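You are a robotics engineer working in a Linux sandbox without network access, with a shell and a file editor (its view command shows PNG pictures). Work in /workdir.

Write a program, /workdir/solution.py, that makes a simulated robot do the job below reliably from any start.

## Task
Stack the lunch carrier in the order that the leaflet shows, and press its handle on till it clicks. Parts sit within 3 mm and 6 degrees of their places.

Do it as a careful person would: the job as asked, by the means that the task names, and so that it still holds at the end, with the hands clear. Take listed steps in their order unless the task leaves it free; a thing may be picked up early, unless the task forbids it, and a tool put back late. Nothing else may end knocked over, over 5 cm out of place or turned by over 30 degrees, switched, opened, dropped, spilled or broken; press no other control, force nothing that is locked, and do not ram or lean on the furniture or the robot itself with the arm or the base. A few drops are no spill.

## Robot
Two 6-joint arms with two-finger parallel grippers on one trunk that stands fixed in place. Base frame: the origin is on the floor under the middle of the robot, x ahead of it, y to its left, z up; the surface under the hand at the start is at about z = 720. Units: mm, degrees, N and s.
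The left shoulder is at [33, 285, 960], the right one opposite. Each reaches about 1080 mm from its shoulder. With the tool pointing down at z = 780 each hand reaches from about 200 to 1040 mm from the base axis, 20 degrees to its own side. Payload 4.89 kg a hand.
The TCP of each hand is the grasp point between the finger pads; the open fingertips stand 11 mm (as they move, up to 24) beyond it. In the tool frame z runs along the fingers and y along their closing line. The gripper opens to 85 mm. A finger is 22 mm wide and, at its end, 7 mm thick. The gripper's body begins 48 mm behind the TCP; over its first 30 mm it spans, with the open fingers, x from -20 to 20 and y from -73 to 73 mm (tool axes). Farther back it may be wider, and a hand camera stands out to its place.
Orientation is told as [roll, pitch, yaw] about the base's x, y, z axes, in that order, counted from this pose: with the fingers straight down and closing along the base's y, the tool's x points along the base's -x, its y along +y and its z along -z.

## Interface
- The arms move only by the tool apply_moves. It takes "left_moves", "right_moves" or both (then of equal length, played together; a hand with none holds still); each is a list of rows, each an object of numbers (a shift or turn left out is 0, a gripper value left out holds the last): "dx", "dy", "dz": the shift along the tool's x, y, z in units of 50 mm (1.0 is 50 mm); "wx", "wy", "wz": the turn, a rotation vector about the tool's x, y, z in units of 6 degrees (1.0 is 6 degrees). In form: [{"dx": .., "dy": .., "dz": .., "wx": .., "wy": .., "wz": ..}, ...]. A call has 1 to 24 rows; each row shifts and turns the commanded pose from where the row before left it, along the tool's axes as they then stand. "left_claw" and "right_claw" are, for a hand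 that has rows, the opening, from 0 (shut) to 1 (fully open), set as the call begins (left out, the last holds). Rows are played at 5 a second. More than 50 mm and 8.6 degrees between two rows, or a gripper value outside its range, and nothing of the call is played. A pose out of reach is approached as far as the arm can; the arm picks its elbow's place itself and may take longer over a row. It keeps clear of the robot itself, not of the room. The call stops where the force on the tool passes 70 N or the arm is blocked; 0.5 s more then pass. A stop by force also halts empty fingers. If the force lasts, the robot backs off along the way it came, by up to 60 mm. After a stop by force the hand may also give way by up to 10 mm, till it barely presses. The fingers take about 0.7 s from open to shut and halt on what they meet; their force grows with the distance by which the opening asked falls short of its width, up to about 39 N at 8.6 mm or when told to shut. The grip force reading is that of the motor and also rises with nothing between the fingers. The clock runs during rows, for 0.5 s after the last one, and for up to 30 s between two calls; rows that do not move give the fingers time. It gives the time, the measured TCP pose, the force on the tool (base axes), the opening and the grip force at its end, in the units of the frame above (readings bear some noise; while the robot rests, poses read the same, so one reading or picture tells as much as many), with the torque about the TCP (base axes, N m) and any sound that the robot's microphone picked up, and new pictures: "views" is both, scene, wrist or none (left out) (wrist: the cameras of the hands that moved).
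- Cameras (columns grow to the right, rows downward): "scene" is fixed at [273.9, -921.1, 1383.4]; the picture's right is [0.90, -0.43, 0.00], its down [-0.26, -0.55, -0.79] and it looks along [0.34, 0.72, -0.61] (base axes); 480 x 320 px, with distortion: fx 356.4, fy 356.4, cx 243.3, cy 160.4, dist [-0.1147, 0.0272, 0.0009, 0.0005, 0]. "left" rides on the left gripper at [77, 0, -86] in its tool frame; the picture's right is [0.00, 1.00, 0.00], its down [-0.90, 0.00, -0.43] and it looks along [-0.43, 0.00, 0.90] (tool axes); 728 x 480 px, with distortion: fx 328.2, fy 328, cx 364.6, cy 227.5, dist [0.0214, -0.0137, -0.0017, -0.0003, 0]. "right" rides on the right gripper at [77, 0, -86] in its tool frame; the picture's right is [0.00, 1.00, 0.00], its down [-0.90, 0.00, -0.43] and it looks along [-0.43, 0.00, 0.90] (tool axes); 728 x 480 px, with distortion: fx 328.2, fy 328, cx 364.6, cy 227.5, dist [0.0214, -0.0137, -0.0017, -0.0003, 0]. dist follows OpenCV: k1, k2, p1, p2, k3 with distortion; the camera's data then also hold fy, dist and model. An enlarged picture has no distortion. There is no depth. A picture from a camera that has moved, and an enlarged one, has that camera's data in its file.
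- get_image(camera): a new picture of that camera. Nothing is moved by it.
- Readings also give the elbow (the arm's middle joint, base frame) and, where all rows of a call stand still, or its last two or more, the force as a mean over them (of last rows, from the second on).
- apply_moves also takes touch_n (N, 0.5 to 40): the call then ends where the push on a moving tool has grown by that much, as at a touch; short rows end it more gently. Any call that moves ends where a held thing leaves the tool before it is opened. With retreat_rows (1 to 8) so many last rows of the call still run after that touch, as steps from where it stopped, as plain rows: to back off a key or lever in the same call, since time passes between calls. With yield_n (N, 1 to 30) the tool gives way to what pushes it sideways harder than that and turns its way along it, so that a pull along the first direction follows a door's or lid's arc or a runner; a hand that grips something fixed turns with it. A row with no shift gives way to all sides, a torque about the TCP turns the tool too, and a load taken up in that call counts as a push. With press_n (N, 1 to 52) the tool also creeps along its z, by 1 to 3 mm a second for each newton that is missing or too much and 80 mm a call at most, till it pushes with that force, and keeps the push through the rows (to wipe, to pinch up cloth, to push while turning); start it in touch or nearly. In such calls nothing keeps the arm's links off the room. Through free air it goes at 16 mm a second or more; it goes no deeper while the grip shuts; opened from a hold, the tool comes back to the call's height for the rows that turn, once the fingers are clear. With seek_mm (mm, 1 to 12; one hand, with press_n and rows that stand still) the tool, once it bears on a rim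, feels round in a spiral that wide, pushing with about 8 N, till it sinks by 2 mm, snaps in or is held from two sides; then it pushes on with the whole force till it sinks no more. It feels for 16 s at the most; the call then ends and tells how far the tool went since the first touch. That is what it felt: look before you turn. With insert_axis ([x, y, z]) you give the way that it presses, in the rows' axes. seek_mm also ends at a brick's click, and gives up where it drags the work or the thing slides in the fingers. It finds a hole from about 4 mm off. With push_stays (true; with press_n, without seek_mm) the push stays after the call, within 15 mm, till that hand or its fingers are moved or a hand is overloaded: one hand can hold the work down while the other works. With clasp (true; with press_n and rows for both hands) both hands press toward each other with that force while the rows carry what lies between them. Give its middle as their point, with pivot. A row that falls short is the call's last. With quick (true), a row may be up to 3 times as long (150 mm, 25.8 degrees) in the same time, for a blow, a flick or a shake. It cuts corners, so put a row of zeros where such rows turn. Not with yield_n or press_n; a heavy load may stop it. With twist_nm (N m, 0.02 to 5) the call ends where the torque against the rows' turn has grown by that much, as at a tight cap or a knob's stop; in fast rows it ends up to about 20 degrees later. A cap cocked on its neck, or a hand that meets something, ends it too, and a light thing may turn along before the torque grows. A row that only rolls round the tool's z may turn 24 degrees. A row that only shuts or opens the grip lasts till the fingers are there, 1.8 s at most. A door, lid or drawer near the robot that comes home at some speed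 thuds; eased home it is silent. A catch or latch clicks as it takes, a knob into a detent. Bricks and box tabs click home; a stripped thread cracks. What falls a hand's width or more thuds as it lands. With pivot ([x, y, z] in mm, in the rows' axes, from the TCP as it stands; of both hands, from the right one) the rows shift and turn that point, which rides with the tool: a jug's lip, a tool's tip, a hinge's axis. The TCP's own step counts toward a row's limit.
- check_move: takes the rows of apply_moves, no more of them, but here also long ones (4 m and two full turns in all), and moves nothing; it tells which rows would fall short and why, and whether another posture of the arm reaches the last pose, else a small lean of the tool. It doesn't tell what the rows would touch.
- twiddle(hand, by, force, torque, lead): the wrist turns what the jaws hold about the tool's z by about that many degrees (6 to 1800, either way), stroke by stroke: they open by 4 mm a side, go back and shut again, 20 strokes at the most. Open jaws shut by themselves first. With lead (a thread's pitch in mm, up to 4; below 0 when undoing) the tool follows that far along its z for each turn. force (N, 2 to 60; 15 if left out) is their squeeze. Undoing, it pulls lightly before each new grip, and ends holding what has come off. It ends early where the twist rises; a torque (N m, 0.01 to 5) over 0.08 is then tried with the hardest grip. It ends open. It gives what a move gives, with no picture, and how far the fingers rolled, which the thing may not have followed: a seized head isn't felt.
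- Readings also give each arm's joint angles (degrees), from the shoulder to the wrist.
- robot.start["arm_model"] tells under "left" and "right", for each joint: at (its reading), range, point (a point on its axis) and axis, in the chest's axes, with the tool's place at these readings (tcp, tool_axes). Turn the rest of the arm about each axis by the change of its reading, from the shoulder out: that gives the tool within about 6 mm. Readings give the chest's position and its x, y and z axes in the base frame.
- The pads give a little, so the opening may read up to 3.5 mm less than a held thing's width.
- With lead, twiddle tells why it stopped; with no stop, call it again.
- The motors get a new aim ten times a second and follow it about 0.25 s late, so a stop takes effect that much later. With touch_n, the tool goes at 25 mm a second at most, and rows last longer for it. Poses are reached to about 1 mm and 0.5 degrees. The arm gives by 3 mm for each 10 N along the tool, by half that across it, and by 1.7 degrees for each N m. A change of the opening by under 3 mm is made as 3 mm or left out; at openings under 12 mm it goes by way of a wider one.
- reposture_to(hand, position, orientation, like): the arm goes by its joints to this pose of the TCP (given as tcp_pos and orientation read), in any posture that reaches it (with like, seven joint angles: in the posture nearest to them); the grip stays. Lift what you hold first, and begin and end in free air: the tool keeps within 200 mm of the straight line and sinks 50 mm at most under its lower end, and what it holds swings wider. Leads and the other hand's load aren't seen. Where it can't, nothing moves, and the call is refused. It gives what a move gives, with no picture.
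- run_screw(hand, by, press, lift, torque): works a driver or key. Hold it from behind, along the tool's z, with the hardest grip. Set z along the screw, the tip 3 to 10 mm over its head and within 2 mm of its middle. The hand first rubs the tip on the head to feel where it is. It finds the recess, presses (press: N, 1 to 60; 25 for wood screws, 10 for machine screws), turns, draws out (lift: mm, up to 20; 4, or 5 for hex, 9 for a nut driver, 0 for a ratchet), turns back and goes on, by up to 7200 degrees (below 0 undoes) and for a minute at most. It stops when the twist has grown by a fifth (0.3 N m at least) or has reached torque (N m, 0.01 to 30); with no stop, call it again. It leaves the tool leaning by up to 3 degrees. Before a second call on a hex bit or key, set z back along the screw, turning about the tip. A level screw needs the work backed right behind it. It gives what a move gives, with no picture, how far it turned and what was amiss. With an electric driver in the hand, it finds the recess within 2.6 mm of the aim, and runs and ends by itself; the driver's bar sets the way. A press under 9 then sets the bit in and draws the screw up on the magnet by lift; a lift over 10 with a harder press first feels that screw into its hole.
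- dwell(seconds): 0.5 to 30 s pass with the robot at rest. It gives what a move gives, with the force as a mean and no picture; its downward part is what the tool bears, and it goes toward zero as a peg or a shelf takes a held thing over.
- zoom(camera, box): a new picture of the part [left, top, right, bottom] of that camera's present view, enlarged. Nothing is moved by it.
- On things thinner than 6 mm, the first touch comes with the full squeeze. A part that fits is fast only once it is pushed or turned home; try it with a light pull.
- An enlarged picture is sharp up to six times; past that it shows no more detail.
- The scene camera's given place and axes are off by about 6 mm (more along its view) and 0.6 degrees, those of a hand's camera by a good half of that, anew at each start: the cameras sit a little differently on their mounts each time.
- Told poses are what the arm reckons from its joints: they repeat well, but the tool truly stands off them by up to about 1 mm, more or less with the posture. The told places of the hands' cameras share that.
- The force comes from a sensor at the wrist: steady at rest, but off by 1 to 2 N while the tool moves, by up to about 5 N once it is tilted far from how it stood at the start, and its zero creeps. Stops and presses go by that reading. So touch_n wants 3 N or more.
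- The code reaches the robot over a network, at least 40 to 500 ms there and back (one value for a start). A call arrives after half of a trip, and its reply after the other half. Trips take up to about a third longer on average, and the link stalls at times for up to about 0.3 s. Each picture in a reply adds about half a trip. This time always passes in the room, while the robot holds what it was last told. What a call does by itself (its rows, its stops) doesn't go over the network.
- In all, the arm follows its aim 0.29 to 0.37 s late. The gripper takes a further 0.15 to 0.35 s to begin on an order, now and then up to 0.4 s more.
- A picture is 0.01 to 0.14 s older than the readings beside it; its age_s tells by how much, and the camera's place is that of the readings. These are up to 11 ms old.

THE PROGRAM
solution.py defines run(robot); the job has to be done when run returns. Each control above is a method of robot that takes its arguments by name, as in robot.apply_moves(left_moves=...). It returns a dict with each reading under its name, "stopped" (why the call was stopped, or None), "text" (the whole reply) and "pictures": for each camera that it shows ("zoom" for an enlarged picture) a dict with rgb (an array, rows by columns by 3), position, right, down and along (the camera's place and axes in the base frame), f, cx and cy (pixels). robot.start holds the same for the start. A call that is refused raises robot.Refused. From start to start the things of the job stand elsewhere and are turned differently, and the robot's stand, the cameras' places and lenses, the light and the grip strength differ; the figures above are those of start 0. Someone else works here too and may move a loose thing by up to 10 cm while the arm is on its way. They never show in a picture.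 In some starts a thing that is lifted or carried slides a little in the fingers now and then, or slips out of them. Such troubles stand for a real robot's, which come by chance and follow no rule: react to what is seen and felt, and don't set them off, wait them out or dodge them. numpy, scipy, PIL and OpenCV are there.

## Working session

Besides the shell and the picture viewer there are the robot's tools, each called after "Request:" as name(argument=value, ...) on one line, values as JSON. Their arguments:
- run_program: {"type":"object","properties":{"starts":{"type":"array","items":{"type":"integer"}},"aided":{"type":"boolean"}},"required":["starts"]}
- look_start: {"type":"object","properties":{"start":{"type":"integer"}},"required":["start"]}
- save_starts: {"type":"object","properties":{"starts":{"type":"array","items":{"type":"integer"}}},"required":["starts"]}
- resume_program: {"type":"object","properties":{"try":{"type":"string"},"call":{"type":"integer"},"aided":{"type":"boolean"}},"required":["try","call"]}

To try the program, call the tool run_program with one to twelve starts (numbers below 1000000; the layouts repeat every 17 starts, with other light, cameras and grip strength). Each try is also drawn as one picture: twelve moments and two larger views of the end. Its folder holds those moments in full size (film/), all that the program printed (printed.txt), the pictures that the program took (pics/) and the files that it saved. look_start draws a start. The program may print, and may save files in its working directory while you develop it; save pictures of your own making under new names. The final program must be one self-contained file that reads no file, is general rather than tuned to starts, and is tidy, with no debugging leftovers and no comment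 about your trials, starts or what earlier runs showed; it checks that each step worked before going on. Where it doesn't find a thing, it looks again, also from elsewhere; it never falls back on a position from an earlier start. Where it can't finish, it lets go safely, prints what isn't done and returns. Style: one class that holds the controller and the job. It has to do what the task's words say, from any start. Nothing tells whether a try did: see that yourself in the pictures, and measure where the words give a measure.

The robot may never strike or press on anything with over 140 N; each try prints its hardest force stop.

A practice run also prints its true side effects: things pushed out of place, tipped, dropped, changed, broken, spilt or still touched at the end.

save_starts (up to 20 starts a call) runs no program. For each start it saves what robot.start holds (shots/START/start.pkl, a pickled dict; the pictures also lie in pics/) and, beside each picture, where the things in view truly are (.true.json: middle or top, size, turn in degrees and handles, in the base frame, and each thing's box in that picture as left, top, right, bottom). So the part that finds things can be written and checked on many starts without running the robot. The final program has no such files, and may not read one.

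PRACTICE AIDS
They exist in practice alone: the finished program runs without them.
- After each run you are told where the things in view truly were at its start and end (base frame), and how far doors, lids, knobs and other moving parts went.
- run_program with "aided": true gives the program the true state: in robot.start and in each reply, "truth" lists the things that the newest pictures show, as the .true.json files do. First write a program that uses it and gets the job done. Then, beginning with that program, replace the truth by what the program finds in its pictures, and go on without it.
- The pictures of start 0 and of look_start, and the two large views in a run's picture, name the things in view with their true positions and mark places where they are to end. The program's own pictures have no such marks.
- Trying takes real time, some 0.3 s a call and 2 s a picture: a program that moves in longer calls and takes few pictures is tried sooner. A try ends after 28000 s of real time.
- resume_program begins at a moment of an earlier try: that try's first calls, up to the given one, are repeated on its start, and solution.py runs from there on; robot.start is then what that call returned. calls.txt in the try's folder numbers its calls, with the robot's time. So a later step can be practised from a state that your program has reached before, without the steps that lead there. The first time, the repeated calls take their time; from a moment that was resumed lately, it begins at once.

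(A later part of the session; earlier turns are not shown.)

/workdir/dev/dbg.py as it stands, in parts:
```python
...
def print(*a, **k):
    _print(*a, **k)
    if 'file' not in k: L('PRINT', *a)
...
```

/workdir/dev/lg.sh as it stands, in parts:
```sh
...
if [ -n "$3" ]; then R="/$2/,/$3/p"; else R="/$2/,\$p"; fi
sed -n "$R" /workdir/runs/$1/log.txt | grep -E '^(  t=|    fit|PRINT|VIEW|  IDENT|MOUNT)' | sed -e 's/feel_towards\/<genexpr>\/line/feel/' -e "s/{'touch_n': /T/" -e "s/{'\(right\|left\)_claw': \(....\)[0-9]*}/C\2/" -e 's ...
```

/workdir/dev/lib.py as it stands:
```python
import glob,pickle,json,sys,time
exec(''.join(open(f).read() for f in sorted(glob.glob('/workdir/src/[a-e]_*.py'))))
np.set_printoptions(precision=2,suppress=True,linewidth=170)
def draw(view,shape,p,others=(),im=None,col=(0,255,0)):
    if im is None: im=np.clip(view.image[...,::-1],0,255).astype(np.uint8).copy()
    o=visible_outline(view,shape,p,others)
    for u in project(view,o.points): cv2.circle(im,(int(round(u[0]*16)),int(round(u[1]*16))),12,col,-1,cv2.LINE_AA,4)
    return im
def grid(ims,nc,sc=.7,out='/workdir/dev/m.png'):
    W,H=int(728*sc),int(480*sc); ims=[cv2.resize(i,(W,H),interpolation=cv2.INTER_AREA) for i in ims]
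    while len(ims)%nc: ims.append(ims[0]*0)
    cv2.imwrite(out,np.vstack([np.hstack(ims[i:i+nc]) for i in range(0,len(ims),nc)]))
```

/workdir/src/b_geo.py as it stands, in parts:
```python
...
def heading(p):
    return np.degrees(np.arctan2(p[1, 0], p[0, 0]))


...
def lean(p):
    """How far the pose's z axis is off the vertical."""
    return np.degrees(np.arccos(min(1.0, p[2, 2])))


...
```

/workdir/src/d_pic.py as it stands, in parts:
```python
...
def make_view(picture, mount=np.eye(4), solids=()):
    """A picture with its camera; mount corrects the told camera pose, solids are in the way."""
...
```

```bash
cd /workdir; sed -n 160,300p runs/010_start1/log.txt | sed -e 's/feel_towards\/<genexpr>\/line/feel/' -e "s/{'touch_n': /T/" -e 's/  */ /g' -e 's/the force on the tool changed by as much as was asked; the commanded pose is now[a-z ]*/TOUCH/' | cut -c1-170
```

```text
 t=225.5 r feel n=13 [740.8, -284.4, 940.8] [-0.5, 0.3, -15.9] err 0.5 0.30 F [0.2, -0.5, -2.3] w 5.2 T3.5} 
 t=228.4 r feel n=10 [741.3, -284.6, 894.8] [-0.5, 0.3, -15.9] err 0.5 0.23 F [-0.1, 0.0, -1.8] w 4.8 T7} 
 t=231.2 r feel n=10 [741.7, -284.4, 848.7] [-0.5, 0.3, -15.9] err 0.7 0.23 F [-0.1, -0.3, -1.4] w 4.8 T7} 
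 t=233.9 r feel n=12 [741.6, -284.8, 841.6] [-0.3, 0.1, -15.8] err 7.1 0.16 F [-0.4, -0.3, -0.3] w 4.8 T4} stopped in row 10 (right hand): the force on the tool changed b
 t=235.7 r put_on/release/set_fingers n=3 [741.6, -284.8, 841.7] [-0.3, 0.1, -15.8] err 0.1 0.00 F [-0.1, -0.5, 0.5] w 21.8 {'right_claw': 0.25882352941176473} 
 t=239.0 r put_on/rise/line n=12 [741.2, -284.8, 1010.1] [-0.3, 0.1, -15.8] err 0.9 0.00 F [-0.8, 0.4, -0.4] w 21.8 
 t=241.3 r is_seated/go_to_see/travel n=7 [760.8, -232.2, 1030.9] [0.0, 7.9, 15.1] err 0.9 0.11 F [-0.4, 0.2, 0.7] w 21.8 
VIEW 39 right t=241.3 by is_seated install
 fit is_seated ['red'] sup 0.72 n 357 merit 0.90 d [-0.25 0.1 -0.4 0.99 -0.97 -1.8 ] at [ 756.36 -232.58 772.17 160.67 1.39]
 t=244.7 r find/go_to_see/travel n=10 [839.7, -492.4, 1012.4] [-0.2, -4.8, -5.3] err 0.4 0.29 F [-0.6, 0.2, -0.2] w 21.8 
VIEW 40 right t=244.7 by find fetch
 fit confirm ['red'] sup 0.70 n 398 merit 0.90 d [ 1.68 0.1 -1.6 -0. 0.04 0.06] at [ 909.75 -497.58 718.4 93.71 0.04]
 t=248.8 r take/approach/travel n=14 [856.6, -501.1, 851.4] [-0.2, -0.2, -86.3] err 0.5 0.26 F [0.2, -0.6, 0.8] w 21.8 {'right_claw': 0.25882352941176473} 
VIEW 41 right t=248.8 by look_at approach
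 fit confirm ['red'] sup 0.85 n 327 merit 0.93 d [-1.01 0.1 -0.79 0.06 -0.07 -0.05] at [ 908.74 -497.48 719.21 93.65 0.09]
 t=252.2 r feel n=11 [855.1, -500.8, 806.9] [-0.2, -0.2, -86.3] err 0.7 0.29 F [-0.5, 0.1, 0.5] w 21.8 T4} 
VIEW 42 right t=252.2 by look_at approach
 fit confirm ['red'] sup 0.82 n 275 merit 0.93 d [-0.13 -0.1 -1.23 -0. -0.16 -0.06] at [ 908.61 -497.59 718.77 93.6 0.16]
 t=254.9 r feel n=7 [855.2, -501.1, 782.4] [0.1, 0.2, -86.3] err 0.3 0.25 F [-0.6, -0.1, 0.7] w 21.8 T4} 
VIEW 43 right t=254.9 by look_at approach
 fit confirm ['red'] sup 0.80 n 274 merit 0.92 d [ 0.05 -0.49 -1.45 -0.01 -0.15 0. ] at [ 908.66 -498.07 718.55 93.6 0.15]
 t=257.4 r take/grasp/set_fingers n=3 [855.3, -501.2, 782.6] [0.1, 0.2, -86.3] err 0.3 0.19 F [0.2, -0.2, 0.5] w 5.2 {'right_claw': 0.0} 
 t=259.0 r take/rise/line n=4 [855.3, -501.5, 832.5] [0.0, 0.0, -86.3] err 0.5 0.11 F [-0.4, -0.3, -2.9] w 5.2 
 t=267.6 r put_on/sight_carrier/travel n=33 [788.1, -131.0, 1009.4] [-0.1, 0.2, -17.5] err 0.8 0.10 F [-0.6, -0.5, -2.1] w 4.8 
VIEW 44 right t=267.6 by look_at sight_carrier
 fit confirm carrier sup 0.77 n 513 merit 0.87 d [-0.66 0.36 0.06 -0.17 -0.06 -1.62] at [ 755.94 -232.32 720.06 160.86 0.18]
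 fit refine_straps ['frame'] sup 0.73 n 159 merit 0.68 d [-0.3 0.53 0.32 0. 0. 0.13] at [ 755.63 -231.79 720.32 160.99 0. ]
 t=271.2 r install/put_on/travel n=11 [737.9, -282.2, 1000.9] [-0.4, 0.2, -18.9] err 0.5 0.36 F [-0.6, 0.1, -1.9] w 4.8 
VIEW 45 right t=271.2 by line_up put_on
 fit measure_load ['red'] sup 0.68 n 248 merit 0.74 d [ 0.36 0.1 -5.3 0.03 0.41 -1.19] at [ 755.41 -232.39 930.95 159.81 0.51]
 fit line_up carrier sup 0.66 n 223 merit 0.71 d [-0.11 -1.72 -0.12 0. -0. 0.01] at [ 755.53 -233.51 720.2 161. 0. ]
 fit refine_straps ['frame'] sup 0.61 n 73 merit 0.18 d [ 0.94 0.68 0.15 0. 0. -0.28] at [ 756.57 -231.11 720.15 160.71 0. ]
 t=272.9 r put_on/line_up/settle n=2 [739.1, -282.1, 1005.3] [0.2, -0.1, -18.0] err 0.4 0.17 F [0.0, -0.2, -2.7] w 4.8 
 t=275.8 r feel n=10 [739.2, -282.3, 961.1] [0.2, -0.1, -18.0] err 1.1 0.13 F [-0.1, 0.3, -2.1] w 4.4 T4} 
VIEW 46 right t=275.8 by line_up put_on
 fit measure_load ['red'] sup 0.68 n 248 merit 0.72 d [-0.01 -0.02 -1.8 -0.17 0.05 -0.46] at [ 756.13 -231.62 889.75 160.29 0.08]
 fit line_up carrier sup 0.52 n 206 merit 0.52 d [-0.92 -2.52 -0.36 0. -0. 0.37] at [ 755.65 -233.62 719.78 161.07 0. ]
 fit refine_straps ['frame'] sup 0.34 n 48 merit 0.04 d [ 0.35 -0.07 0.01 -0. -0. -0.06] at [ 756.92 -231.17 720.01 160.65 0. ]
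 t=277.5 r put_on/line_up/settle n=2 [739.6, -281.7, 961.4] [0.2, -0.1, -17.5] err 0.5 0.13 F [-0.4, 0.1, -1.7] w 4.4 
 t=280.3 r feel n=13 [740.0, -282.2, 952.4] [0.2, -0.1, -17.5] err 9.6 0.10 F [-0.6, -0.5, -1.5] w 4.4 T3.5} stopped in row 10 (right hand): the force on the tool changed
 t=281.5 r install/put_on/line n=2 [740.1, -282.3, 961.2] [0.2, -0.1, -17.5] err 0.5 0.00 F [-0.4, 0.4, -2.9] w 4.4 
VIEW 47 right t=281.5 by line_up put_on
 fit measure_load ['red'] sup 0.68 n 248 merit 0.71 d [ 0.22 0.49 0.43 0.55 -0.26 -0.22] at [ 757.12 -231. 890.48 160.58 0.57]
 fit line_up carrier sup 0.53 n 208 merit 0.51 d [-1.04 -2.42 -0.19 0. -0. 0.42] at [ 755.89 -233.6 719.82 161.07 0. ]
 fit refine_straps ['frame'] sup 0.37 n 48 merit 0.02 d [ 0.1 -0.15 -0.02 -0. -0. 0.12] at [ 757.03 -231.33 719.98 160.77 0. ]
 t=283.3 r put_on/line_up/settle n=2 [740.1, -282.5, 961.5] [-0.2, -0.1, -17.5] err 0.4 0.30 F [-0.7, -0.1, -3.0] w 4.4 
 t=285.7 r feel n=13 [740.0, -282.5, 952.9] [-0.2, -0.1, -17.5] err 10.1 0.22 F [-0.2, -0.3, -1.6] w 4.4 T3.5} stopped in row 8 (right hand): the force on the tool change
 t=286.9 r install/put_on/line n=2 [740.1, -282.5, 961.4] [-0.2, -0.1, -17.5] err 0.2 0.00 F [-0.5, -0.2, -2.0] w 4.4 
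VIEW 48 right t=286.9 by line_up put_on
 fit measure_load ['red'] sup 0.69 n 249 merit 0.70 d [-0.04 -0.01 0.03 0. 0.05 0.72] at [ 756.68 -231.54 889.76 161.3 0.17]
 fit line_up carrier sup 0.52 n 202 merit 0.48 d [-1.32 -2.1 -0.27 0. -0. 0.23] at [ 755.7 -233.43 719.71 161. 0. ]
 fit refine_straps ['frame'] sup 0.37 n 45 merit 0.02 d [-0.02 0.29 0.04 -0. -0. -0.07] at [ 757. -231.04 720.04 160.7 0. ]
 t=288.7 r put_on/line_up/settle n=2 [738.2, -281.6, 961.3] [-0.5, -0.1, -18.0] err 0.6 0.15 F [-0.3, -0.2, -2.7] w 4.4 
 t=291.1 r feel n=13 [737.9, -280.6, 953.0] [-0.5, -0.1, -18.0] err 9.8 0.12 F [-0.4, -0.2, -0.6] w 4.4 T3.5} stopped in row 9 (right hand): the force on the tool changed
 t=292.4 r install/put_on/line n=2 [738.0, -280.9, 961.9] [-0.5, -0.1, -18.0] err 0.3 0.00 F [-0.5, 0.4, -3.0] w 4.4 
VIEW 49 right t=292.4 by line_up put_on
 fit measure_load ['red'] sup 0.69 n 249 merit 0.70 d [ 0.02 0.04 -0.03 0.03 -0.01 0.23] at [ 755.05 -230.43 890.35 161.01 0.09]
 fit line_up carrier sup 0.51 n 202 merit 0.50 d [-1.19 -2.66 -0.37 0. -0. 0.38] at [ 755.81 -233.7 719.68 161.07 0. ]
 fit refine_straps ['frame'] sup 0.42 n 47 merit 0.04 d [ 0. 0.02 0. -0. -0. -0.02] at [ 757. -231.02 720. 160.67 0. ]
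 t=294.1 r put_on/line_up/settle n=2 [740.0, -282.1, 962.2] [-0.5, -0.1, -18.0] err 0.6 0.32 F [-0.7, 0.4, -2.6] w 4.4 
 t=296.4 r feel n=13 [740.1, -282.3, 953.2] [-0.5, -0.1, -18.0] err 10.6 0.24 F [-0.8, -0.4, -1.6] w 4.4 T3.5} stopped in row 8 (right hand): the force on the tool change
 t=297.6 r install/put_on/line n=2 [740.3, -282.5, 961.8] [-0.5, -0.1, -18.0] err 0.3 0.00 F [-0.4, 0.2, -2.7] w 4.4 
VIEW 50 right t=297.6 by line_up put_on
 fit measure_load ['red'] sup 0.70 n 249 merit 0.73 d [-0.23 -0.31 0.27 -0.25 0.14 -0.43] at [ 757.01 -232.07 890.63 160.6 0.36]
 fit line_up carrier sup 0.53 n 201 merit 0.47 d [-1.12 -2.39 -0.45 0. -0. 0.33] at [ 755.89 -233.41 719.56 161. 0. ]
 fit refine_straps ['frame'] sup 0.37 n 47 merit 0.02 d [ 0.11 0.05 0.02 -0. -0. 0.1 ] at [ 757.12 -230.97 720.02 160.78 0. ]
 t=299.4 r put_on/line_up/settle n=2 [737.3, -280.8, 960.8] [0.1, -0.3, -18.0] err 0.5 0.32 F [0.1, -0.2, -2.0] w 4.4 
 t=301.9 r feel n=13 [737.8, -281.1, 952.4] [0.1, -0.3, -18.0] err 10.0 0.24 F [-0.4, -0.5, -0.6] w 4.4 T3.5} stopped in row 9 (right hand): the force on the tool changed
 t=303.1 r install/put_on/line n=2 [738.2, -280.5, 961.4] [0.0, -0.3, -18.0] err 0.8 0.10 F [-0.6, 0.5, -2.4] w 4.4 
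VIEW 51 right t=303.1 by line_up put_on
 fit measure_load ['red'] sup 0.69 n 249 merit 0.72 d [-0.03 0.23 -0.12 0.21 0.11 1.25] at [ 755.24 -229.23 890.35 161.83 0.31]
 fit line_up carrier sup 0.53 n 201 merit 0.56 d [-1.56 -2.25 -0.33 0. -0. 0.23] at [ 755.56 -233.22 719.68 161.01 0. ]
 fit refine_straps ['frame'] sup 0.41 n 46 merit 0.03 d [-0.17 0.11 0. -0. -0. -0.06] at [ 756.94 -230.86 720. 160.72 0. ]
 t=304.9 r put_on/line_up/settle n=2 [740.7, -282.2, 961.6] [-0.2, -0.4, -19.0] err 0.2 0.11 F [-0.5, 0.2, -2.5] w 4.4 
 t=307.4 r feel n=13 [740.5, -282.1, 952.8] [-0.1, -0.3, -19.0] err 10.4 0.19 F [-0.4, 0.3, -1.4] w 4.4 T3.5} stopped in row 9 (right hand): the force on the tool changed
 t=308.6 r install/put_on/line n=2 [740.7, -282.3, 960.9] [-0.4, -0.4, -19.0] err 0.5 0.32 F [-0.5, 0.4, -2.2] w 4.4 
PRINT Trouble: the yellow does not go on.
 t=310.2 r clear_hands/rise/line n=4 [740.5, -281.7, 1010.9] [-0.4, -0.3, -19.0] err 0.6 0.23 F [-1.0, 0.0, -2.7] w 4.4 
 t=317.7 r clear_hands/set_down/travel n=28 [738.5, -547.5, 841.5] [-0.3, -0.4, -19.9] err 0.8 0.11 F [-0.2, -0.2, -2.4] w 4.4 
VIEW 52 right t=317.7 by set_down clear_hands
 fit measure_load ['red'] sup 0.68 n 249 merit 0.72 d [-0.22 -0.56 0.07 -0.55 0.15 -1.59] at [ 756.91 -498.21 770.36 158.37 0.61]
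 t=319.4 r clear_hands/set_down/settle n=2 [738.7, -547.8, 841.2] [0.3, -0.6, -19.9] err 1.1 0.27 F [-0.8, 0.3, -2.0] w 4.4 
 t=322.0 r feel n=9 [738.4, -548.3, 799.0] [0.2, -0.6, -19.9] err 0.9 0.28 F [0.2, -0.3, -1.2] w 4.4 T6} 
 t=324.9 r feel n=14 [738.7, -547.9, 788.5] [0.3, -0.5, -19.9] err 10.2 0.17 F [-0.3, 0.2, -1.1] w 4.4 T3.5} stopped in row 11 (right hand): the force on the tool changed
 t=326.7 r set_down/release/set_fingers n=3 [738.9, -548.0, 788.6] [0.3, -0.1, -19.8] err 0.2 0.41 F [-0.4, 0.1, 0.5] w 21.8 {'right_claw': 0.25882352941176473} 
 t=328.5 r set_down/rise/line n=5 [738.9, -547.6, 857.8] [0.3, -0.1, -19.8] err 0.8 0.31 F [-0.4, 0.6, 0.5] w 21.8 
 t=331.0 r find/go_to_see/travel n=8 [751.8, -497.6, 1019.9] [0.2, 7.9, -6.4] err 0.8 0.23 F [0.1, 0.0, -0.3] w 21.8 
VIEW 53 right t=331.0 by find fetch
 fit confirm ['red'] sup 0.70 n 401 merit 0.65 d [-1.54 0.99 -0.85 -0. 0.01 0.98] at [ 756.65 -496.84 719.15 159.29 0.01]
 fit confirm carrier sup 0.62 n 344 merit 0.85 d [-1.12 -4.29 0.32 0.11 -0.12 -0.14] at [ 755.83 -235.15 720.32 160.58 0.17]
 t=333.9 r take/approach/travel n=8 [737.6, -546.9, 851.6] [-0.3, 0.2, -20.6] err 0.2 0.37 F [0.3, 0.2, 0.3] w 21.8 {'right_claw': 0.25882352941176473} 
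VIEW 54 right t=333.9 by look_at approach
 fit confirm ['red'] sup 0.72 n 326 merit 0.72 d [ 0.77 -0.57 -1.08 0.08 -0.03 -0.09] at [ 757.42 -497.41 718.92 159.2 0.08]
 t=337.6 r feel n=12 [738.6, -547.7, 807.5] [0.2, 0.2, -20.6] err 0.3 0.34 F [0.0, 0.3, 0.9] w 21.8 T4} 
VIEW 55 right t=337.6 by look_at approach
 fit confirm ['red'] sup 0.73 n 275 merit 0.74 d [ 0.33 0.07 -1.4 0.1 -0.08 -1.51] at [ 757.75 -497.34 718.6 157.7 0.12]
 t=340.3 r feel n=7 [737.5, -547.1, 782.0] [0.2, 0.2, -22.1] err 0.6 0.35 F [0.1, 0.4, 0.2] w 21.8 T4} 
VIEW 56 right t=340.3 by look_at approach
 fit confirm ['red'] sup 0.71 n 265 merit 0.73 d [-0.03 -0.06 -1.46 0.1 -0.12 -3.87] at [ 757.72 -497.39 718.54 153.83 0.16]
 t=342.6 r take/grasp/set_fingers n=3 [737.5, -547.2, 782.2] [0.1, 0.2, -22.1] err 0.3 0.22 F [-0.7, 0.7, 1.4] w 3.7 {'right_claw': 0.0} 
 t=344.2 r take/rise/line n=4 [737.5, -547.5, 832.4] [0.0, 0.3, -22.1] err 0.5 0.25 F [0.4, 0.1, -2.7] w 3.7 
 t=353.0 r put_on/sight_carrier/travel n=34 [783.8, -133.1, 1009.1] [0.0, 0.4, -15.6] err 0.9 0.28 F [-0.1, 0.2, -1.3] w 3.7 
VIEW 57 right t=353.0 by look_at sight_carrier
 fit confirm carrier sup 0.76 n 513 merit 0.88 d [ 0.19 2.84 0.05 -0.18 -0.06 0.28] at [ 756.01 -232.31 720.05 160.86 0.19]
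 fit refine_straps ['frame'] sup 0.73 n 158 merit 0.68 d [-0.29 0.56 0.34 -0. 0. 0.14] at [ 755.72 -231.75 720.34 161. 0. ]
 t=356.6 r install/put_on/travel n=11 [742.2, -283.3, 1000.3] [-0.1, 0.5, -15.1] err 0.4 0.28 F [-0.4, 0.3, -1.8] w 3.7 
VIEW 58 right t=356.6 by line_up put_on
 fit measure_load ['red'] sup 0.68 n 239 merit 0.70 d [ 1.04 0.36 -1.11 0.54 0.02 -0.05] at [ 756.34 -231.44 935.34 160.76 0.49]
 fit measure_load ['red'] sup 0.70 n 248 merit 0.66 d [-9.76 3.12 -1.91 2.91 9.75 1.65] at [ 756.22 -231.57 935.48 162.45 0.42]
 fit measure_load ['red'] sup 0.69 n 248 merit 0.68 d [11.78 -2.42 -2.21 -2.5 -9.5 -5.76] at [ 756.39 -231.33 935.25 155.06 0.55]
 fit measure_load ['red'] sup 0.70 n 238 merit 0.70 d [ 1.11 0.39 6.87 0.55 0.01 -0.07] at [ 756.35 -231.41 935.32 160.74 0.51]
 fit measure_load ['red'] sup 0.70 n 248 merit 0.72 d [-9.62 3.2 6.01 2.72 9.76 4.57] at [ 756.3 -231.49 935.39 165.38 0.45]
 fit line_up carrier sup 0.51 n 243 merit 0.45 d [-0.05 -1.99 -0.35 0. -0. 0.01] at [ 755.67 -233.73 719.99 161.01 0. ]
 fit refine_straps ['frame'] sup 0.29 n 70 merit 0.04 d [ 0.28 0.57 0.1 -0. -0. -0.45] at [ 756. -231.18 720.1 160.54 0. ]
 t=358.6 r put_on/line_up/settle n=3 [737.1, -281.5, 1001.4] [-0.6, 0.3, -20.0] err 0.4 0.20 F [0.3, 0.3, -2.3] w 3.7 
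 t=361.5 r feel n=10 [736.9, -281.7, 956.9] [-0.6, 0.3, -20.0] err 0.9 0.15 F [-0.2, 0.5, -1.1] w 3.7 T4} 
VIEW 59 right t=361.5 by line_up put_on
 fit measure_load ['red'] sup 0.70 n 249 merit 0.68 d [ 0.13 0.24 -0.22 0.18 -0.04 1.13] at [ 755.48 -231.28 891.2 161.63 0.13]
 fit measure_load ['red'] sup 0.73 n 249 merit 0.71 d [-10.65 3.77 -1.07 2.88 9.62 5.86] at [ 755.26 -231.58 891.49 166.48 0.2 ]
 fit line_up carrier sup 0.56 n 163 merit 0.44 d [-0.41 -2.21 -0.42 0. -0. 0.38] at [ 755.59 -233.39 719.68 160.92 0. ]
 fit refine_straps ['frame'] sup 0.49 n 26 merit 0.04 d [ 0.83 0.07 0.07 0. 0. -0.15] at [ 756.83 -231.11 720.07 160.4 0. ]
 t=363.7 r put_on/line_up/settle n=4 [732.7, -279.5, 956.0] [-0.6, 0.2, -25.9] err 0.7 0.26 F [0.7, 0.1, -2.0] w 3.7 
 t=367.1 r feel n=13 [732.8, -279.6, 936.6] [-0.6, 0.2, -26.0] err 0.7 0.15 F [0.9, -0.2, -1.6] w 3.7 T3.5} 
 t=369.7 r feel n=9 [732.2, -279.4, 893.8] [-0.6, 0.2, -26.0] err 0.5 0.11 F [0.2, 0.4, -2.2] w 3.7 T7} 
 t=372.7 r feel n=12 [732.4, -279.8, 884.5] [-0.4, 0.2, -25.9] err 4.5 0.18 F [-0.1, 0.1, -0.8] w 3.7 T4} stopped in row 11 (right hand): the force on the tool changed by
 t=374.8 r put_on/release/set_fingers n=3 [732.4, -279.8, 884.6] [-0.4, 0.2, -25.9] err 0.1 0.00 F [-0.3, 0.3, 0.3] w 21.8 {'right_claw': 0.25882352941176473} 
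 t=377.4 r put_on/rise/line n=9 [732.0, -279.4, 1010.2] [-0.4, 0.2, -25.9] err 0.9 0.00 F [0.3, 0.0, -0.2] w 21.8 
 t=380.1 r is_seated/go_to_see/travel n=9 [772.7, -226.9, 1020.4] [0.0, 7.8, 14.9] err 1.1 0.33 F [-0.1, 0.1, 0.2] w 21.8 
VIEW 60 right t=380.1 by is_seated install
 fit is_seated ['red'] sup 0.85 n 344 merit 0.94 d [-1.6 -0.36 -0.66 0.11 0.21 3.46] at [ 755.23 -231.47 820.91 163.85 0.24]
 t=383.0 r find/go_to_see/travel n=8 [705.8, -48.4, 1011.9] [0.0, -4.9, 30.0] err 1.1 0.10 F [-0.1, -0.2, -0.2] w 21.8 
VIEW 61 right t=383.0 by find fetch
 fit confirm ['lid'] sup 0.42 n 160 merit 0.98 d [ 0.81 0.76 -1.99 0. 0.01 -0. ] at [764.24 -13.05 718.01 0.01 0.01]
 t=386.0 r take/approach/travel n=8 [765.2, -13.2, 828.4] [-0.3, -0.2, 30.0] err 1.1 0.37 F [-0.6, 0.5, 0.1] w 45.9 {'right_claw': 0.5411764705882353} 
VIEW 62 right t=386.0 by look_at approach
 fit confirm ['lid'] sup 0.84 n 156 merit 0.95 d [ 0.06 0.55 -1.19 0.04 -0.03 -0.02] at [764.3 -12.51 718.81 -0.01 0.05]
 t=389.4 r feel n=11 [764.2, -12.8, 785.1] [-0.3, -0.2, 30.0] err 1.0 0.36 F [-0.2, -0.3, 0.2] w 45.9 T4} 
VIEW 63 right t=389.4 by look_at approach
 fit confirm ['lid'] sup 0.84 n 120 merit 0.95 d [ 0.17 0.2 -1.27 0.06 -0.1 -0. ] at [764.48 -12.3 718.73 -0.02 0.11]
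 t=392.1 r feel n=7 [764.3, -12.5, 760.9] [0.2, 0.1, 30.0] err 0.3 0.22 F [-0.1, 0.2, 0.7] w 45.9 T4} 
VIEW 64 right t=392.1 by look_at approach
```

```bash
cd /workdir; cat >> dev/lib.py <<'E'

def load(run,n,mount=None):
    d=pickle.load(open(f'/workdir/runs/{run}/v{n:03d}.pkl','rb')); pic=dict(d['pic'],rgb=cv2.imdecode(d['png'],1))
    v=make_view(pic,d['mount'] if mount is None else mount[d['hand']],d['solids']); v.d=d; return v
def bgr(v): return np.clip(v.image[...,::-1],0,255).astype(np.uint8).copy()
def P6(p): return np.r_[p[:3, 3], heading(p), lean(p)]
E
cat > dev/q1.py <<'E'
exec(open('/workdir/dev/lib.py').read())
ims=[]
for n in (44,45,46,59):
    v=load('010_start1',n); print(n,[(t['name'],t['centre'],t['yaw']) for t in v.d['truth'] or []])
    ims.append(bgr(v))
grid(ims,2,1.2)
E
python3 dev/q1.py
```

```text
44 [('lunch carrier frame', [755.0, -234.0, 819.0], 161.0), ('red lunch tin', [755.0, -235.0, 751.0], 161.0), ('blue lunch tin', [756.0, -234.0, 800.0], 161.0), ('yellow lunch tin', [804.0, -81.0, 969.0], -14.0), ('lunch carrier lid', [764.0, -15.0, 736.0], 48.0), ('lunch carrier handle', [604.0, -242.0, 732.0], -88.0), ('leaflet', [1004.0, -163.0, 853.0], -93.0)]
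45 [('lunch carrier frame', [755.0, -234.0, 819.0], 161.0), ('red lunch tin', [755.0, -235.0, 751.0], 161.0), ('blue lunch tin', [756.0, -234.0, 800.0], 161.0), ('yellow lunch tin', [755.0, -233.0, 960.0], -16.0), ('lunch carrier lid', [764.0, -15.0, 736.0], 48.0), ('lunch carrier handle', [604.0, -242.0, 732.0], -88.0), ('leaflet', [1004.0, -163.0, 853.0], -93.0)]
46 [('lunch carrier frame', [755.0, -234.0, 819.0], 161.0), ('red lunch tin', [755.0, -235.0, 751.0], 161.0), ('blue lunch tin', [756.0, -234.0, 800.0], 161.0), ('yellow lunch tin', [756.0, -233.0, 919.0], -11.0), ('lunch carrier lid', [764.0, -15.0, 736.0], 48.0), ('lunch carrier handle', [604.0, -242.0, 732.0], -88.0), ('leaflet', [1004.0, -163.0, 853.0], -93.0)]
59 [('lunch carrier frame', [755.0, -234.0, 819.0], 161.0), ('red lunch tin', [755.0, -235.0, 751.0], 161.0), ('blue lunch tin', [756.0, -234.0, 800.0], 161.0), ('yellow lunch tin', [755.0, -233.0, 921.0], -10.0), ('lunch carrier lid', [764.0, -15.0, 736.0], 48.0), ('lunch carrier handle', [604.0, -242.0, 732.0], -88.0), ('leaflet', [1004.0, -163.0, 853.0], -93.0)]
```

View /workdir/dev/m.png

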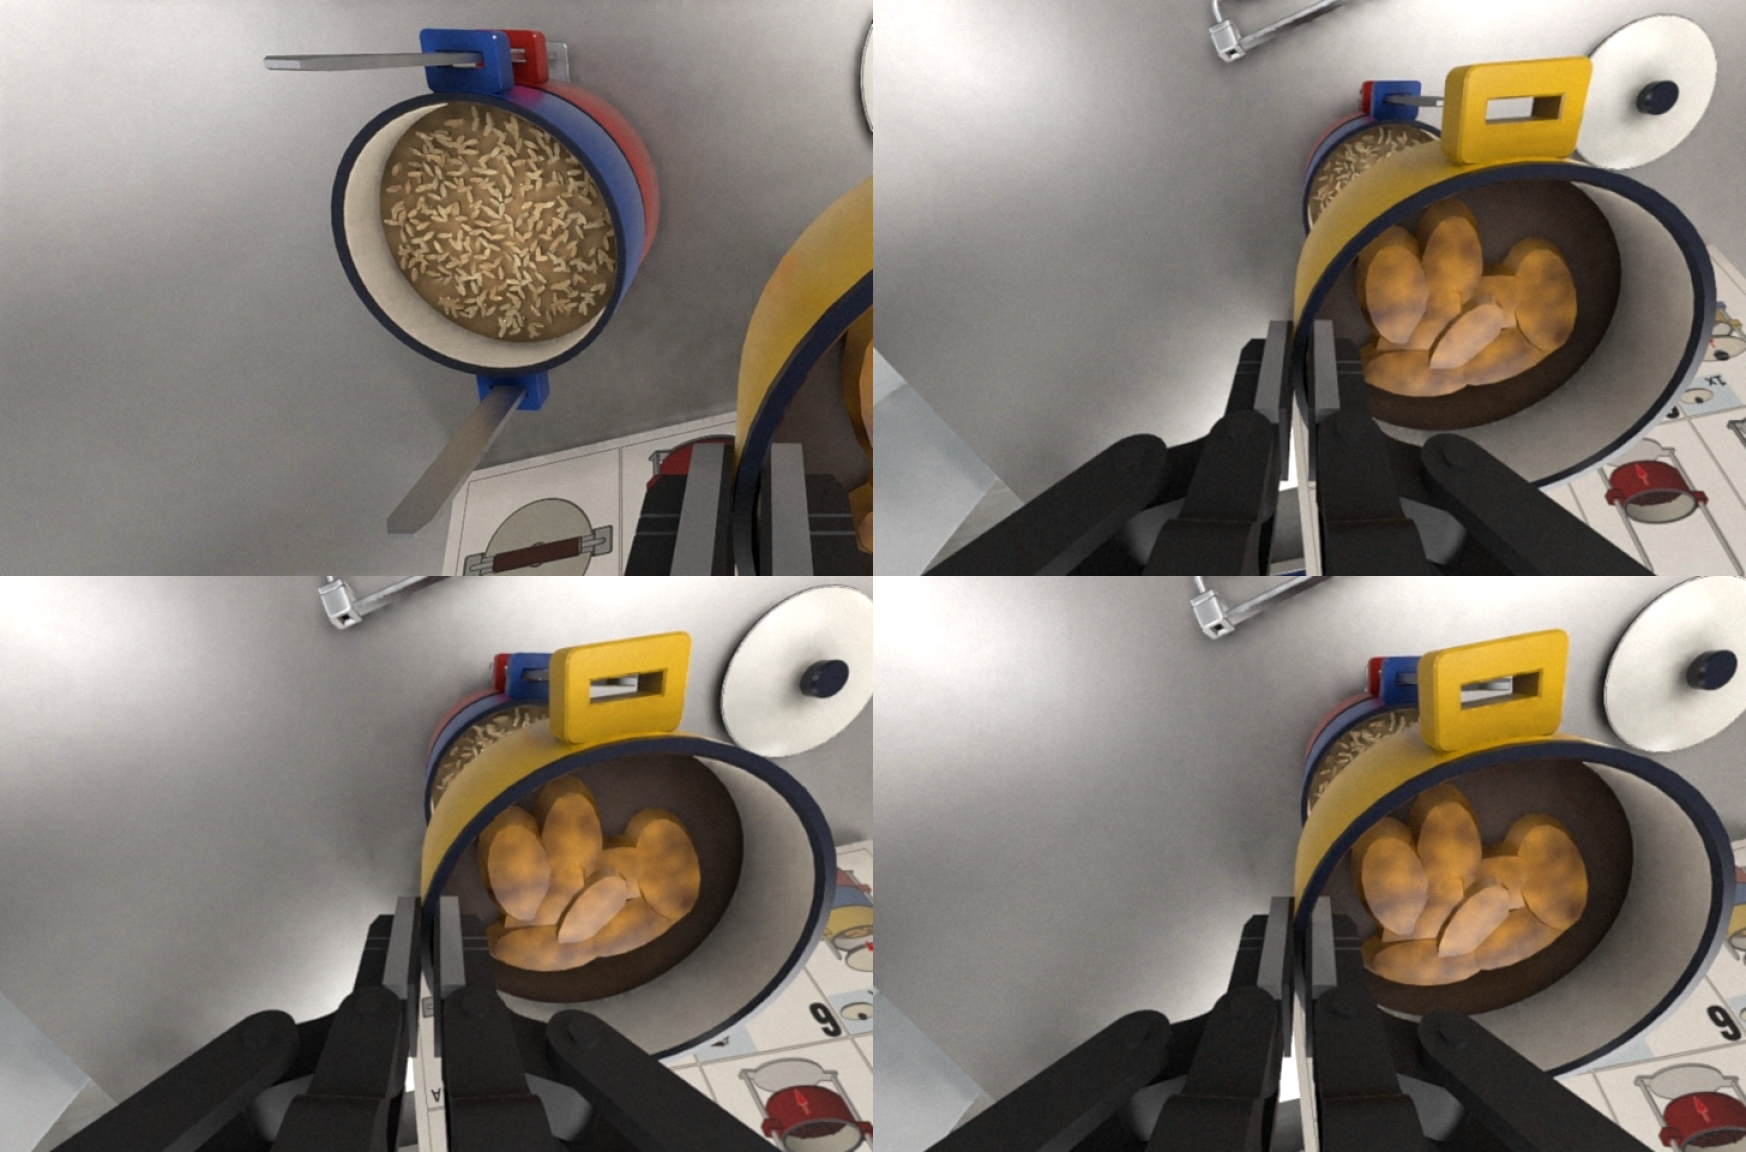

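```bash
cd /workdir; sed -n 108,190p runs/010_start2/log.txt | grep -v "^  t=" | sed -e 's/  */ /g' | cut -c1-170; cat > dev/q2.py <<'E'
exec(open('/workdir/dev/lib.py').read())
import sys
run=sys.argv[1]
for n in range(int(sys.argv[2]),int(sys.argv[3])):
    v=load(run,n); print(n,[(t['name'].split()[0 if 'tin' in t['name'] else -1],t['centre'],t['yaw'],t['tilt']) for t in v.d['truth'] or [] if any(k in t['name'] for k in sys.argv[4:])])
E
python3 dev/q2.py 010_start2 32 44 blue frame red
```

```text
VIEW 28 right t=176.3 by set_down fetch
 fit measure_load ['red'] sup 0.85 n 247 merit 0.86 d [-1.39 -0.46 -0.32 0.57 0.39 1.95] at [685.75 -7.19 768.72 21.79 0.51]
VIEW 29 right t=188.9 by find fetch
 fit confirm ['red'] sup 0.78 n 401 merit 0.93 d [-1.33 -1.12 -1.27 0.01 -0.01 -0.47] at [685.03 -8.78 718.73 21.3 0.01]
 fit confirm ['lid'] sup 0.49 n 160 merit 0.83 d [ 0.93 -2.05 0.79 0.03 0.02 0.01] at [565.05 123.3 720.79 0.01 0.04]
 fit confirm ['handle'] sup 0.64 n 259 merit 0.79 d [-0.09 -1.91 1.08 -0. 0.01 -0.4 ] at [ 593.25 -130.84 737.31 141.3 100.01]
VIEW 30 right t=191.7 by look_at approach
 fit confirm ['red'] sup 0.88 n 322 merit 0.93 d [ 0.66 1.17 -1.81 -0.05 -0.13 0.03] at [685.69 -7.61 718.19 21.33 0.14]
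VIEW 31 right t=195.0 by look_at approach
 fit confirm ['red'] sup 0.86 n 278 merit 0.92 d [ 0.17 -0.12 -1.99 -0.12 -0.19 0.12] at [685.86 -7.72 718.01 21.46 0.22]
VIEW 32 right t=197.4 by look_at approach
 fit confirm ['red'] sup 0.88 n 277 merit 0.89 d [-0.1 0.19 -2.26 -0.11 -0.17 0.02] at [685.75 -7.53 717.74 21.48 0.2 ]
VIEW 33 right t=210.6 by look_at sight_carrier
 fit confirm carrier sup 0.82 n 570 merit 0.89 d [-0.34 0.21 -0.03 0.27 0.12 -0.43] at [ 748.12 -312.14 719.97 4.76 0.29]
 fit refine_straps ['frame'] sup 0.77 n 213 merit 0.82 d [ 0.2 -1.01 -0.02 0.01 0.01 0.2 ] at [ 748.32 -313.14 719.98 4.96 0.02]
VIEW 34 right t=214.0 by line_up put_on
 fit measure_load ['red'] sup 0.75 n 248 merit 0.76 d [ 0.34 -0.09 -7.96 0.25 0.38 -1.23] at [ 749.02 -313.02 927.14 3.92 0.44]
 fit line_up carrier sup 0.66 n 267 merit 0.76 d [-0.17 1.55 -0.21 -0. -0. -0.01] at [ 748.15 -311.59 719.78 4.95 0.01]
 fit refine_straps ['frame'] sup 0.64 n 85 merit 0.23 d [ 0.31 -0.81 0.13 -0. 0. 0.09] at [ 748.63 -313.95 720.13 5.05 0. ]
VIEW 35 right t=218.1 by line_up put_on
 fit measure_load ['red'] sup 0.75 n 249 merit 0.75 d [-0.25 0.35 0.32 0.2 0.11 -0.02] at [ 749.34 -313.96 891.03 4.91 0.3 ]
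 fit line_up carrier sup 0.65 n 245 merit 0.80 d [-0.13 2.28 -0.17 -0. -0. -0.17] at [ 748.5 -311.68 719.97 4.89 0. ]
 fit refine_straps ['frame'] sup 0.69 n 75 merit 0.26 d [ 0.53 -0.63 0.13 -0. 0. -0.16] at [ 749.16 -314.58 720.13 4.89 0. ]
VIEW 36 right t=223.5 by line_up put_on
 fit measure_load ['red'] sup 0.75 n 249 merit 0.77 d [ 0.81 -0.45 0.44 -0.52 -0.95 -0.11] at [ 750.46 -315.57 890.94 4.78 1.09]
 fit line_up carrier sup 0.65 n 251 merit 0.79 d [-0.89 2.91 -0.2 -0. -0. -0.06] at [ 748.28 -311.68 719.93 4.83 0. ]
 fit refine_straps ['frame'] sup 0.70 n 76 merit 0.26 d [-0.31 -0.12 0.01 -0. 0. -0.38] at [ 748.85 -314.7 720.01 4.51 0. ]
VIEW 37 right t=228.8 by line_up put_on
 fit measure_load ['red'] sup 0.74 n 249 merit 0.76 d [ 0.86 0.07 -0.02 0.06 -1. -0.05] at [ 749.47 -313.74 890.1 4.71 0.93]
 fit line_up carrier sup 0.48 n 234 merit 0.59 d [-0.09 0.03 0.07 0. -0. -0.27] at [ 748.77 -314.67 720.07 4.24 0. ]
 fit refine_straps ['frame'] sup 0.69 n 70 merit 0.22 d [-0.31 0.23 -0.05 -0. 0. -0.38] at [ 748.55 -314.47 719.95 4.12 0. ]
VIEW 38 right t=234.2 by line_up put_on
 fit measure_load ['red'] sup 0.76 n 249 merit 0.78 d [ 1.08 -0.07 -0.03 -0.06 -1.23 0.11] at [ 750.19 -314.72 890.78 4.32 1.46]
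 fit line_up carrier sup 0.64 n 241 merit 0.77 d [-0.32 3.14 0.07 -0. -0. 0.28] at [ 748.23 -311.34 720.02 4.4 0. ]
 fit refine_straps ['frame'] sup 0.66 n 71 merit 0.21 d [ 0.21 -0.29 0.06 -0. 0. -0.16] at [ 748.75 -314.77 720.06 3.96 0. ]
VIEW 39 right t=239.8 by line_up put_on
 fit measure_load ['red'] sup 0.76 n 249 merit 0.81 d [ 1.04 0.32 0.29 0.14 -1.29 0.05] at [ 748.69 -314.98 890.79 3.91 1.11]
 fit line_up carrier sup 0.46 n 231 merit 0.59 d [ 0.09 0.28 0. -0. 0. -0.04] at [ 748.85 -314.49 720.06 3.93 0. ]
 fit refine_straps ['frame'] sup 0.68 n 67 merit 0.20 d [ 0.02 0.27 -0.04 -0. 0. -0.35] at [ 748.77 -314.5 719.96 3.61 0. ]
VIEW 40 right t=245.0 by line_up put_on
 fit measure_load ['red'] sup 0.75 n 248 merit 0.80 d [ 0.28 0.53 0.53 0.16 -0.46 -0.24] at [ 750.47 -313.21 890.9 3.19 0.39]
 fit line_up carrier sup 0.45 n 228 merit 0.59 d [-0.29 0.49 -0.07 -0. -0. -0.35] at [ 748.48 -314. 719.89 3.26 0. ]
 fit refine_straps ['frame'] sup 0.59 n 65 merit 0.18 d [-0.42 -0.07 0.01 0. -0. -0.46] at [ 748.36 -314.57 720.01 3.15 0. ]
PRINT Trouble: the blue does not go on.
VIEW 41 right t=259.6 by set_down clear_hands
32 [('frame', [749.0, -311.0, 819.0], 5.0, 0), ('red', [749.0, -310.0, 751.0], -175.0, 0), ('blue', [686.0, -7.0, 747.0], 21.0, 0)]
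33 [('frame', [749.0, -311.0, 819.0], 5.0, 0), ('red', [749.0, -310.0, 751.0], -175.0, 0), ('blue', [764.0, -471.0, 970.0], 4.0, 1)]
34 [('frame', [749.0, -311.0, 819.0], 5.0, 0), ('red', [749.0, -310.0, 751.0], -175.0, 0), ('blue', [749.0, -312.0, 958.0], -1.0, 1)]
35 [('frame', [749.0, -311.0, 819.0], 5.0, 0), ('red', [749.0, -310.0, 751.0], -175.0, 0), ('blue', [749.0, -313.0, 921.0], 0.0, 1)]
36 [('frame', [749.0, -311.0, 819.0], 5.0, 0), ('red', [749.0, -310.0, 751.0], -175.0, 0), ('blue', [750.0, -314.0, 921.0], 0.0, 1)]
37 [('frame', [749.0, -311.0, 819.0], 5.0, 0), ('red', [749.0, -310.0, 751.0], -175.0, 0), ('blue', [749.0, -313.0, 920.0], 0.0, 1)]
38 [('frame', [749.0, -311.0, 819.0], 5.0, 0), ('red', [749.0, -310.0, 751.0], -175.0, 0), ('blue', [749.0, -314.0, 921.0], 0.0, 1)]
39 [('frame', [749.0, -311.0, 819.0], 4.0, 0), ('red', [749.0, -310.0, 751.0], -176.0, 0), ('blue', [748.0, -314.0, 921.0], -1.0, 1)]
40 [('frame', [749.0, -311.0, 819.0], 4.0, 0), ('red', [749.0, -310.0, 751.0], -176.0, 0), ('blue', [751.0, -313.0, 920.0], -1.0, 1)]
41 [('frame', [749.0, -311.0, 819.0], 4.0, 0), ('red', [749.0, -310.0, 751.0], -176.0, 0), ('blue', [686.0, -7.0, 798.0], -8.0, 1)]
42 [('frame', [749.0, -311.0, 819.0], 4.0, 0), ('red', [749.0, -310.0, 751.0], -176.0, 0), ('blue', [686.0, -7.0, 747.0], -8.0, 0)]
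43 [('frame', [749.0, -311.0, 819.0], 4.0, 0), ('red', [749.0, -310.0, 751.0], -176.0, 0), ('blue', [686.0, -7.0, 747.0], -8.0, 0)]
```

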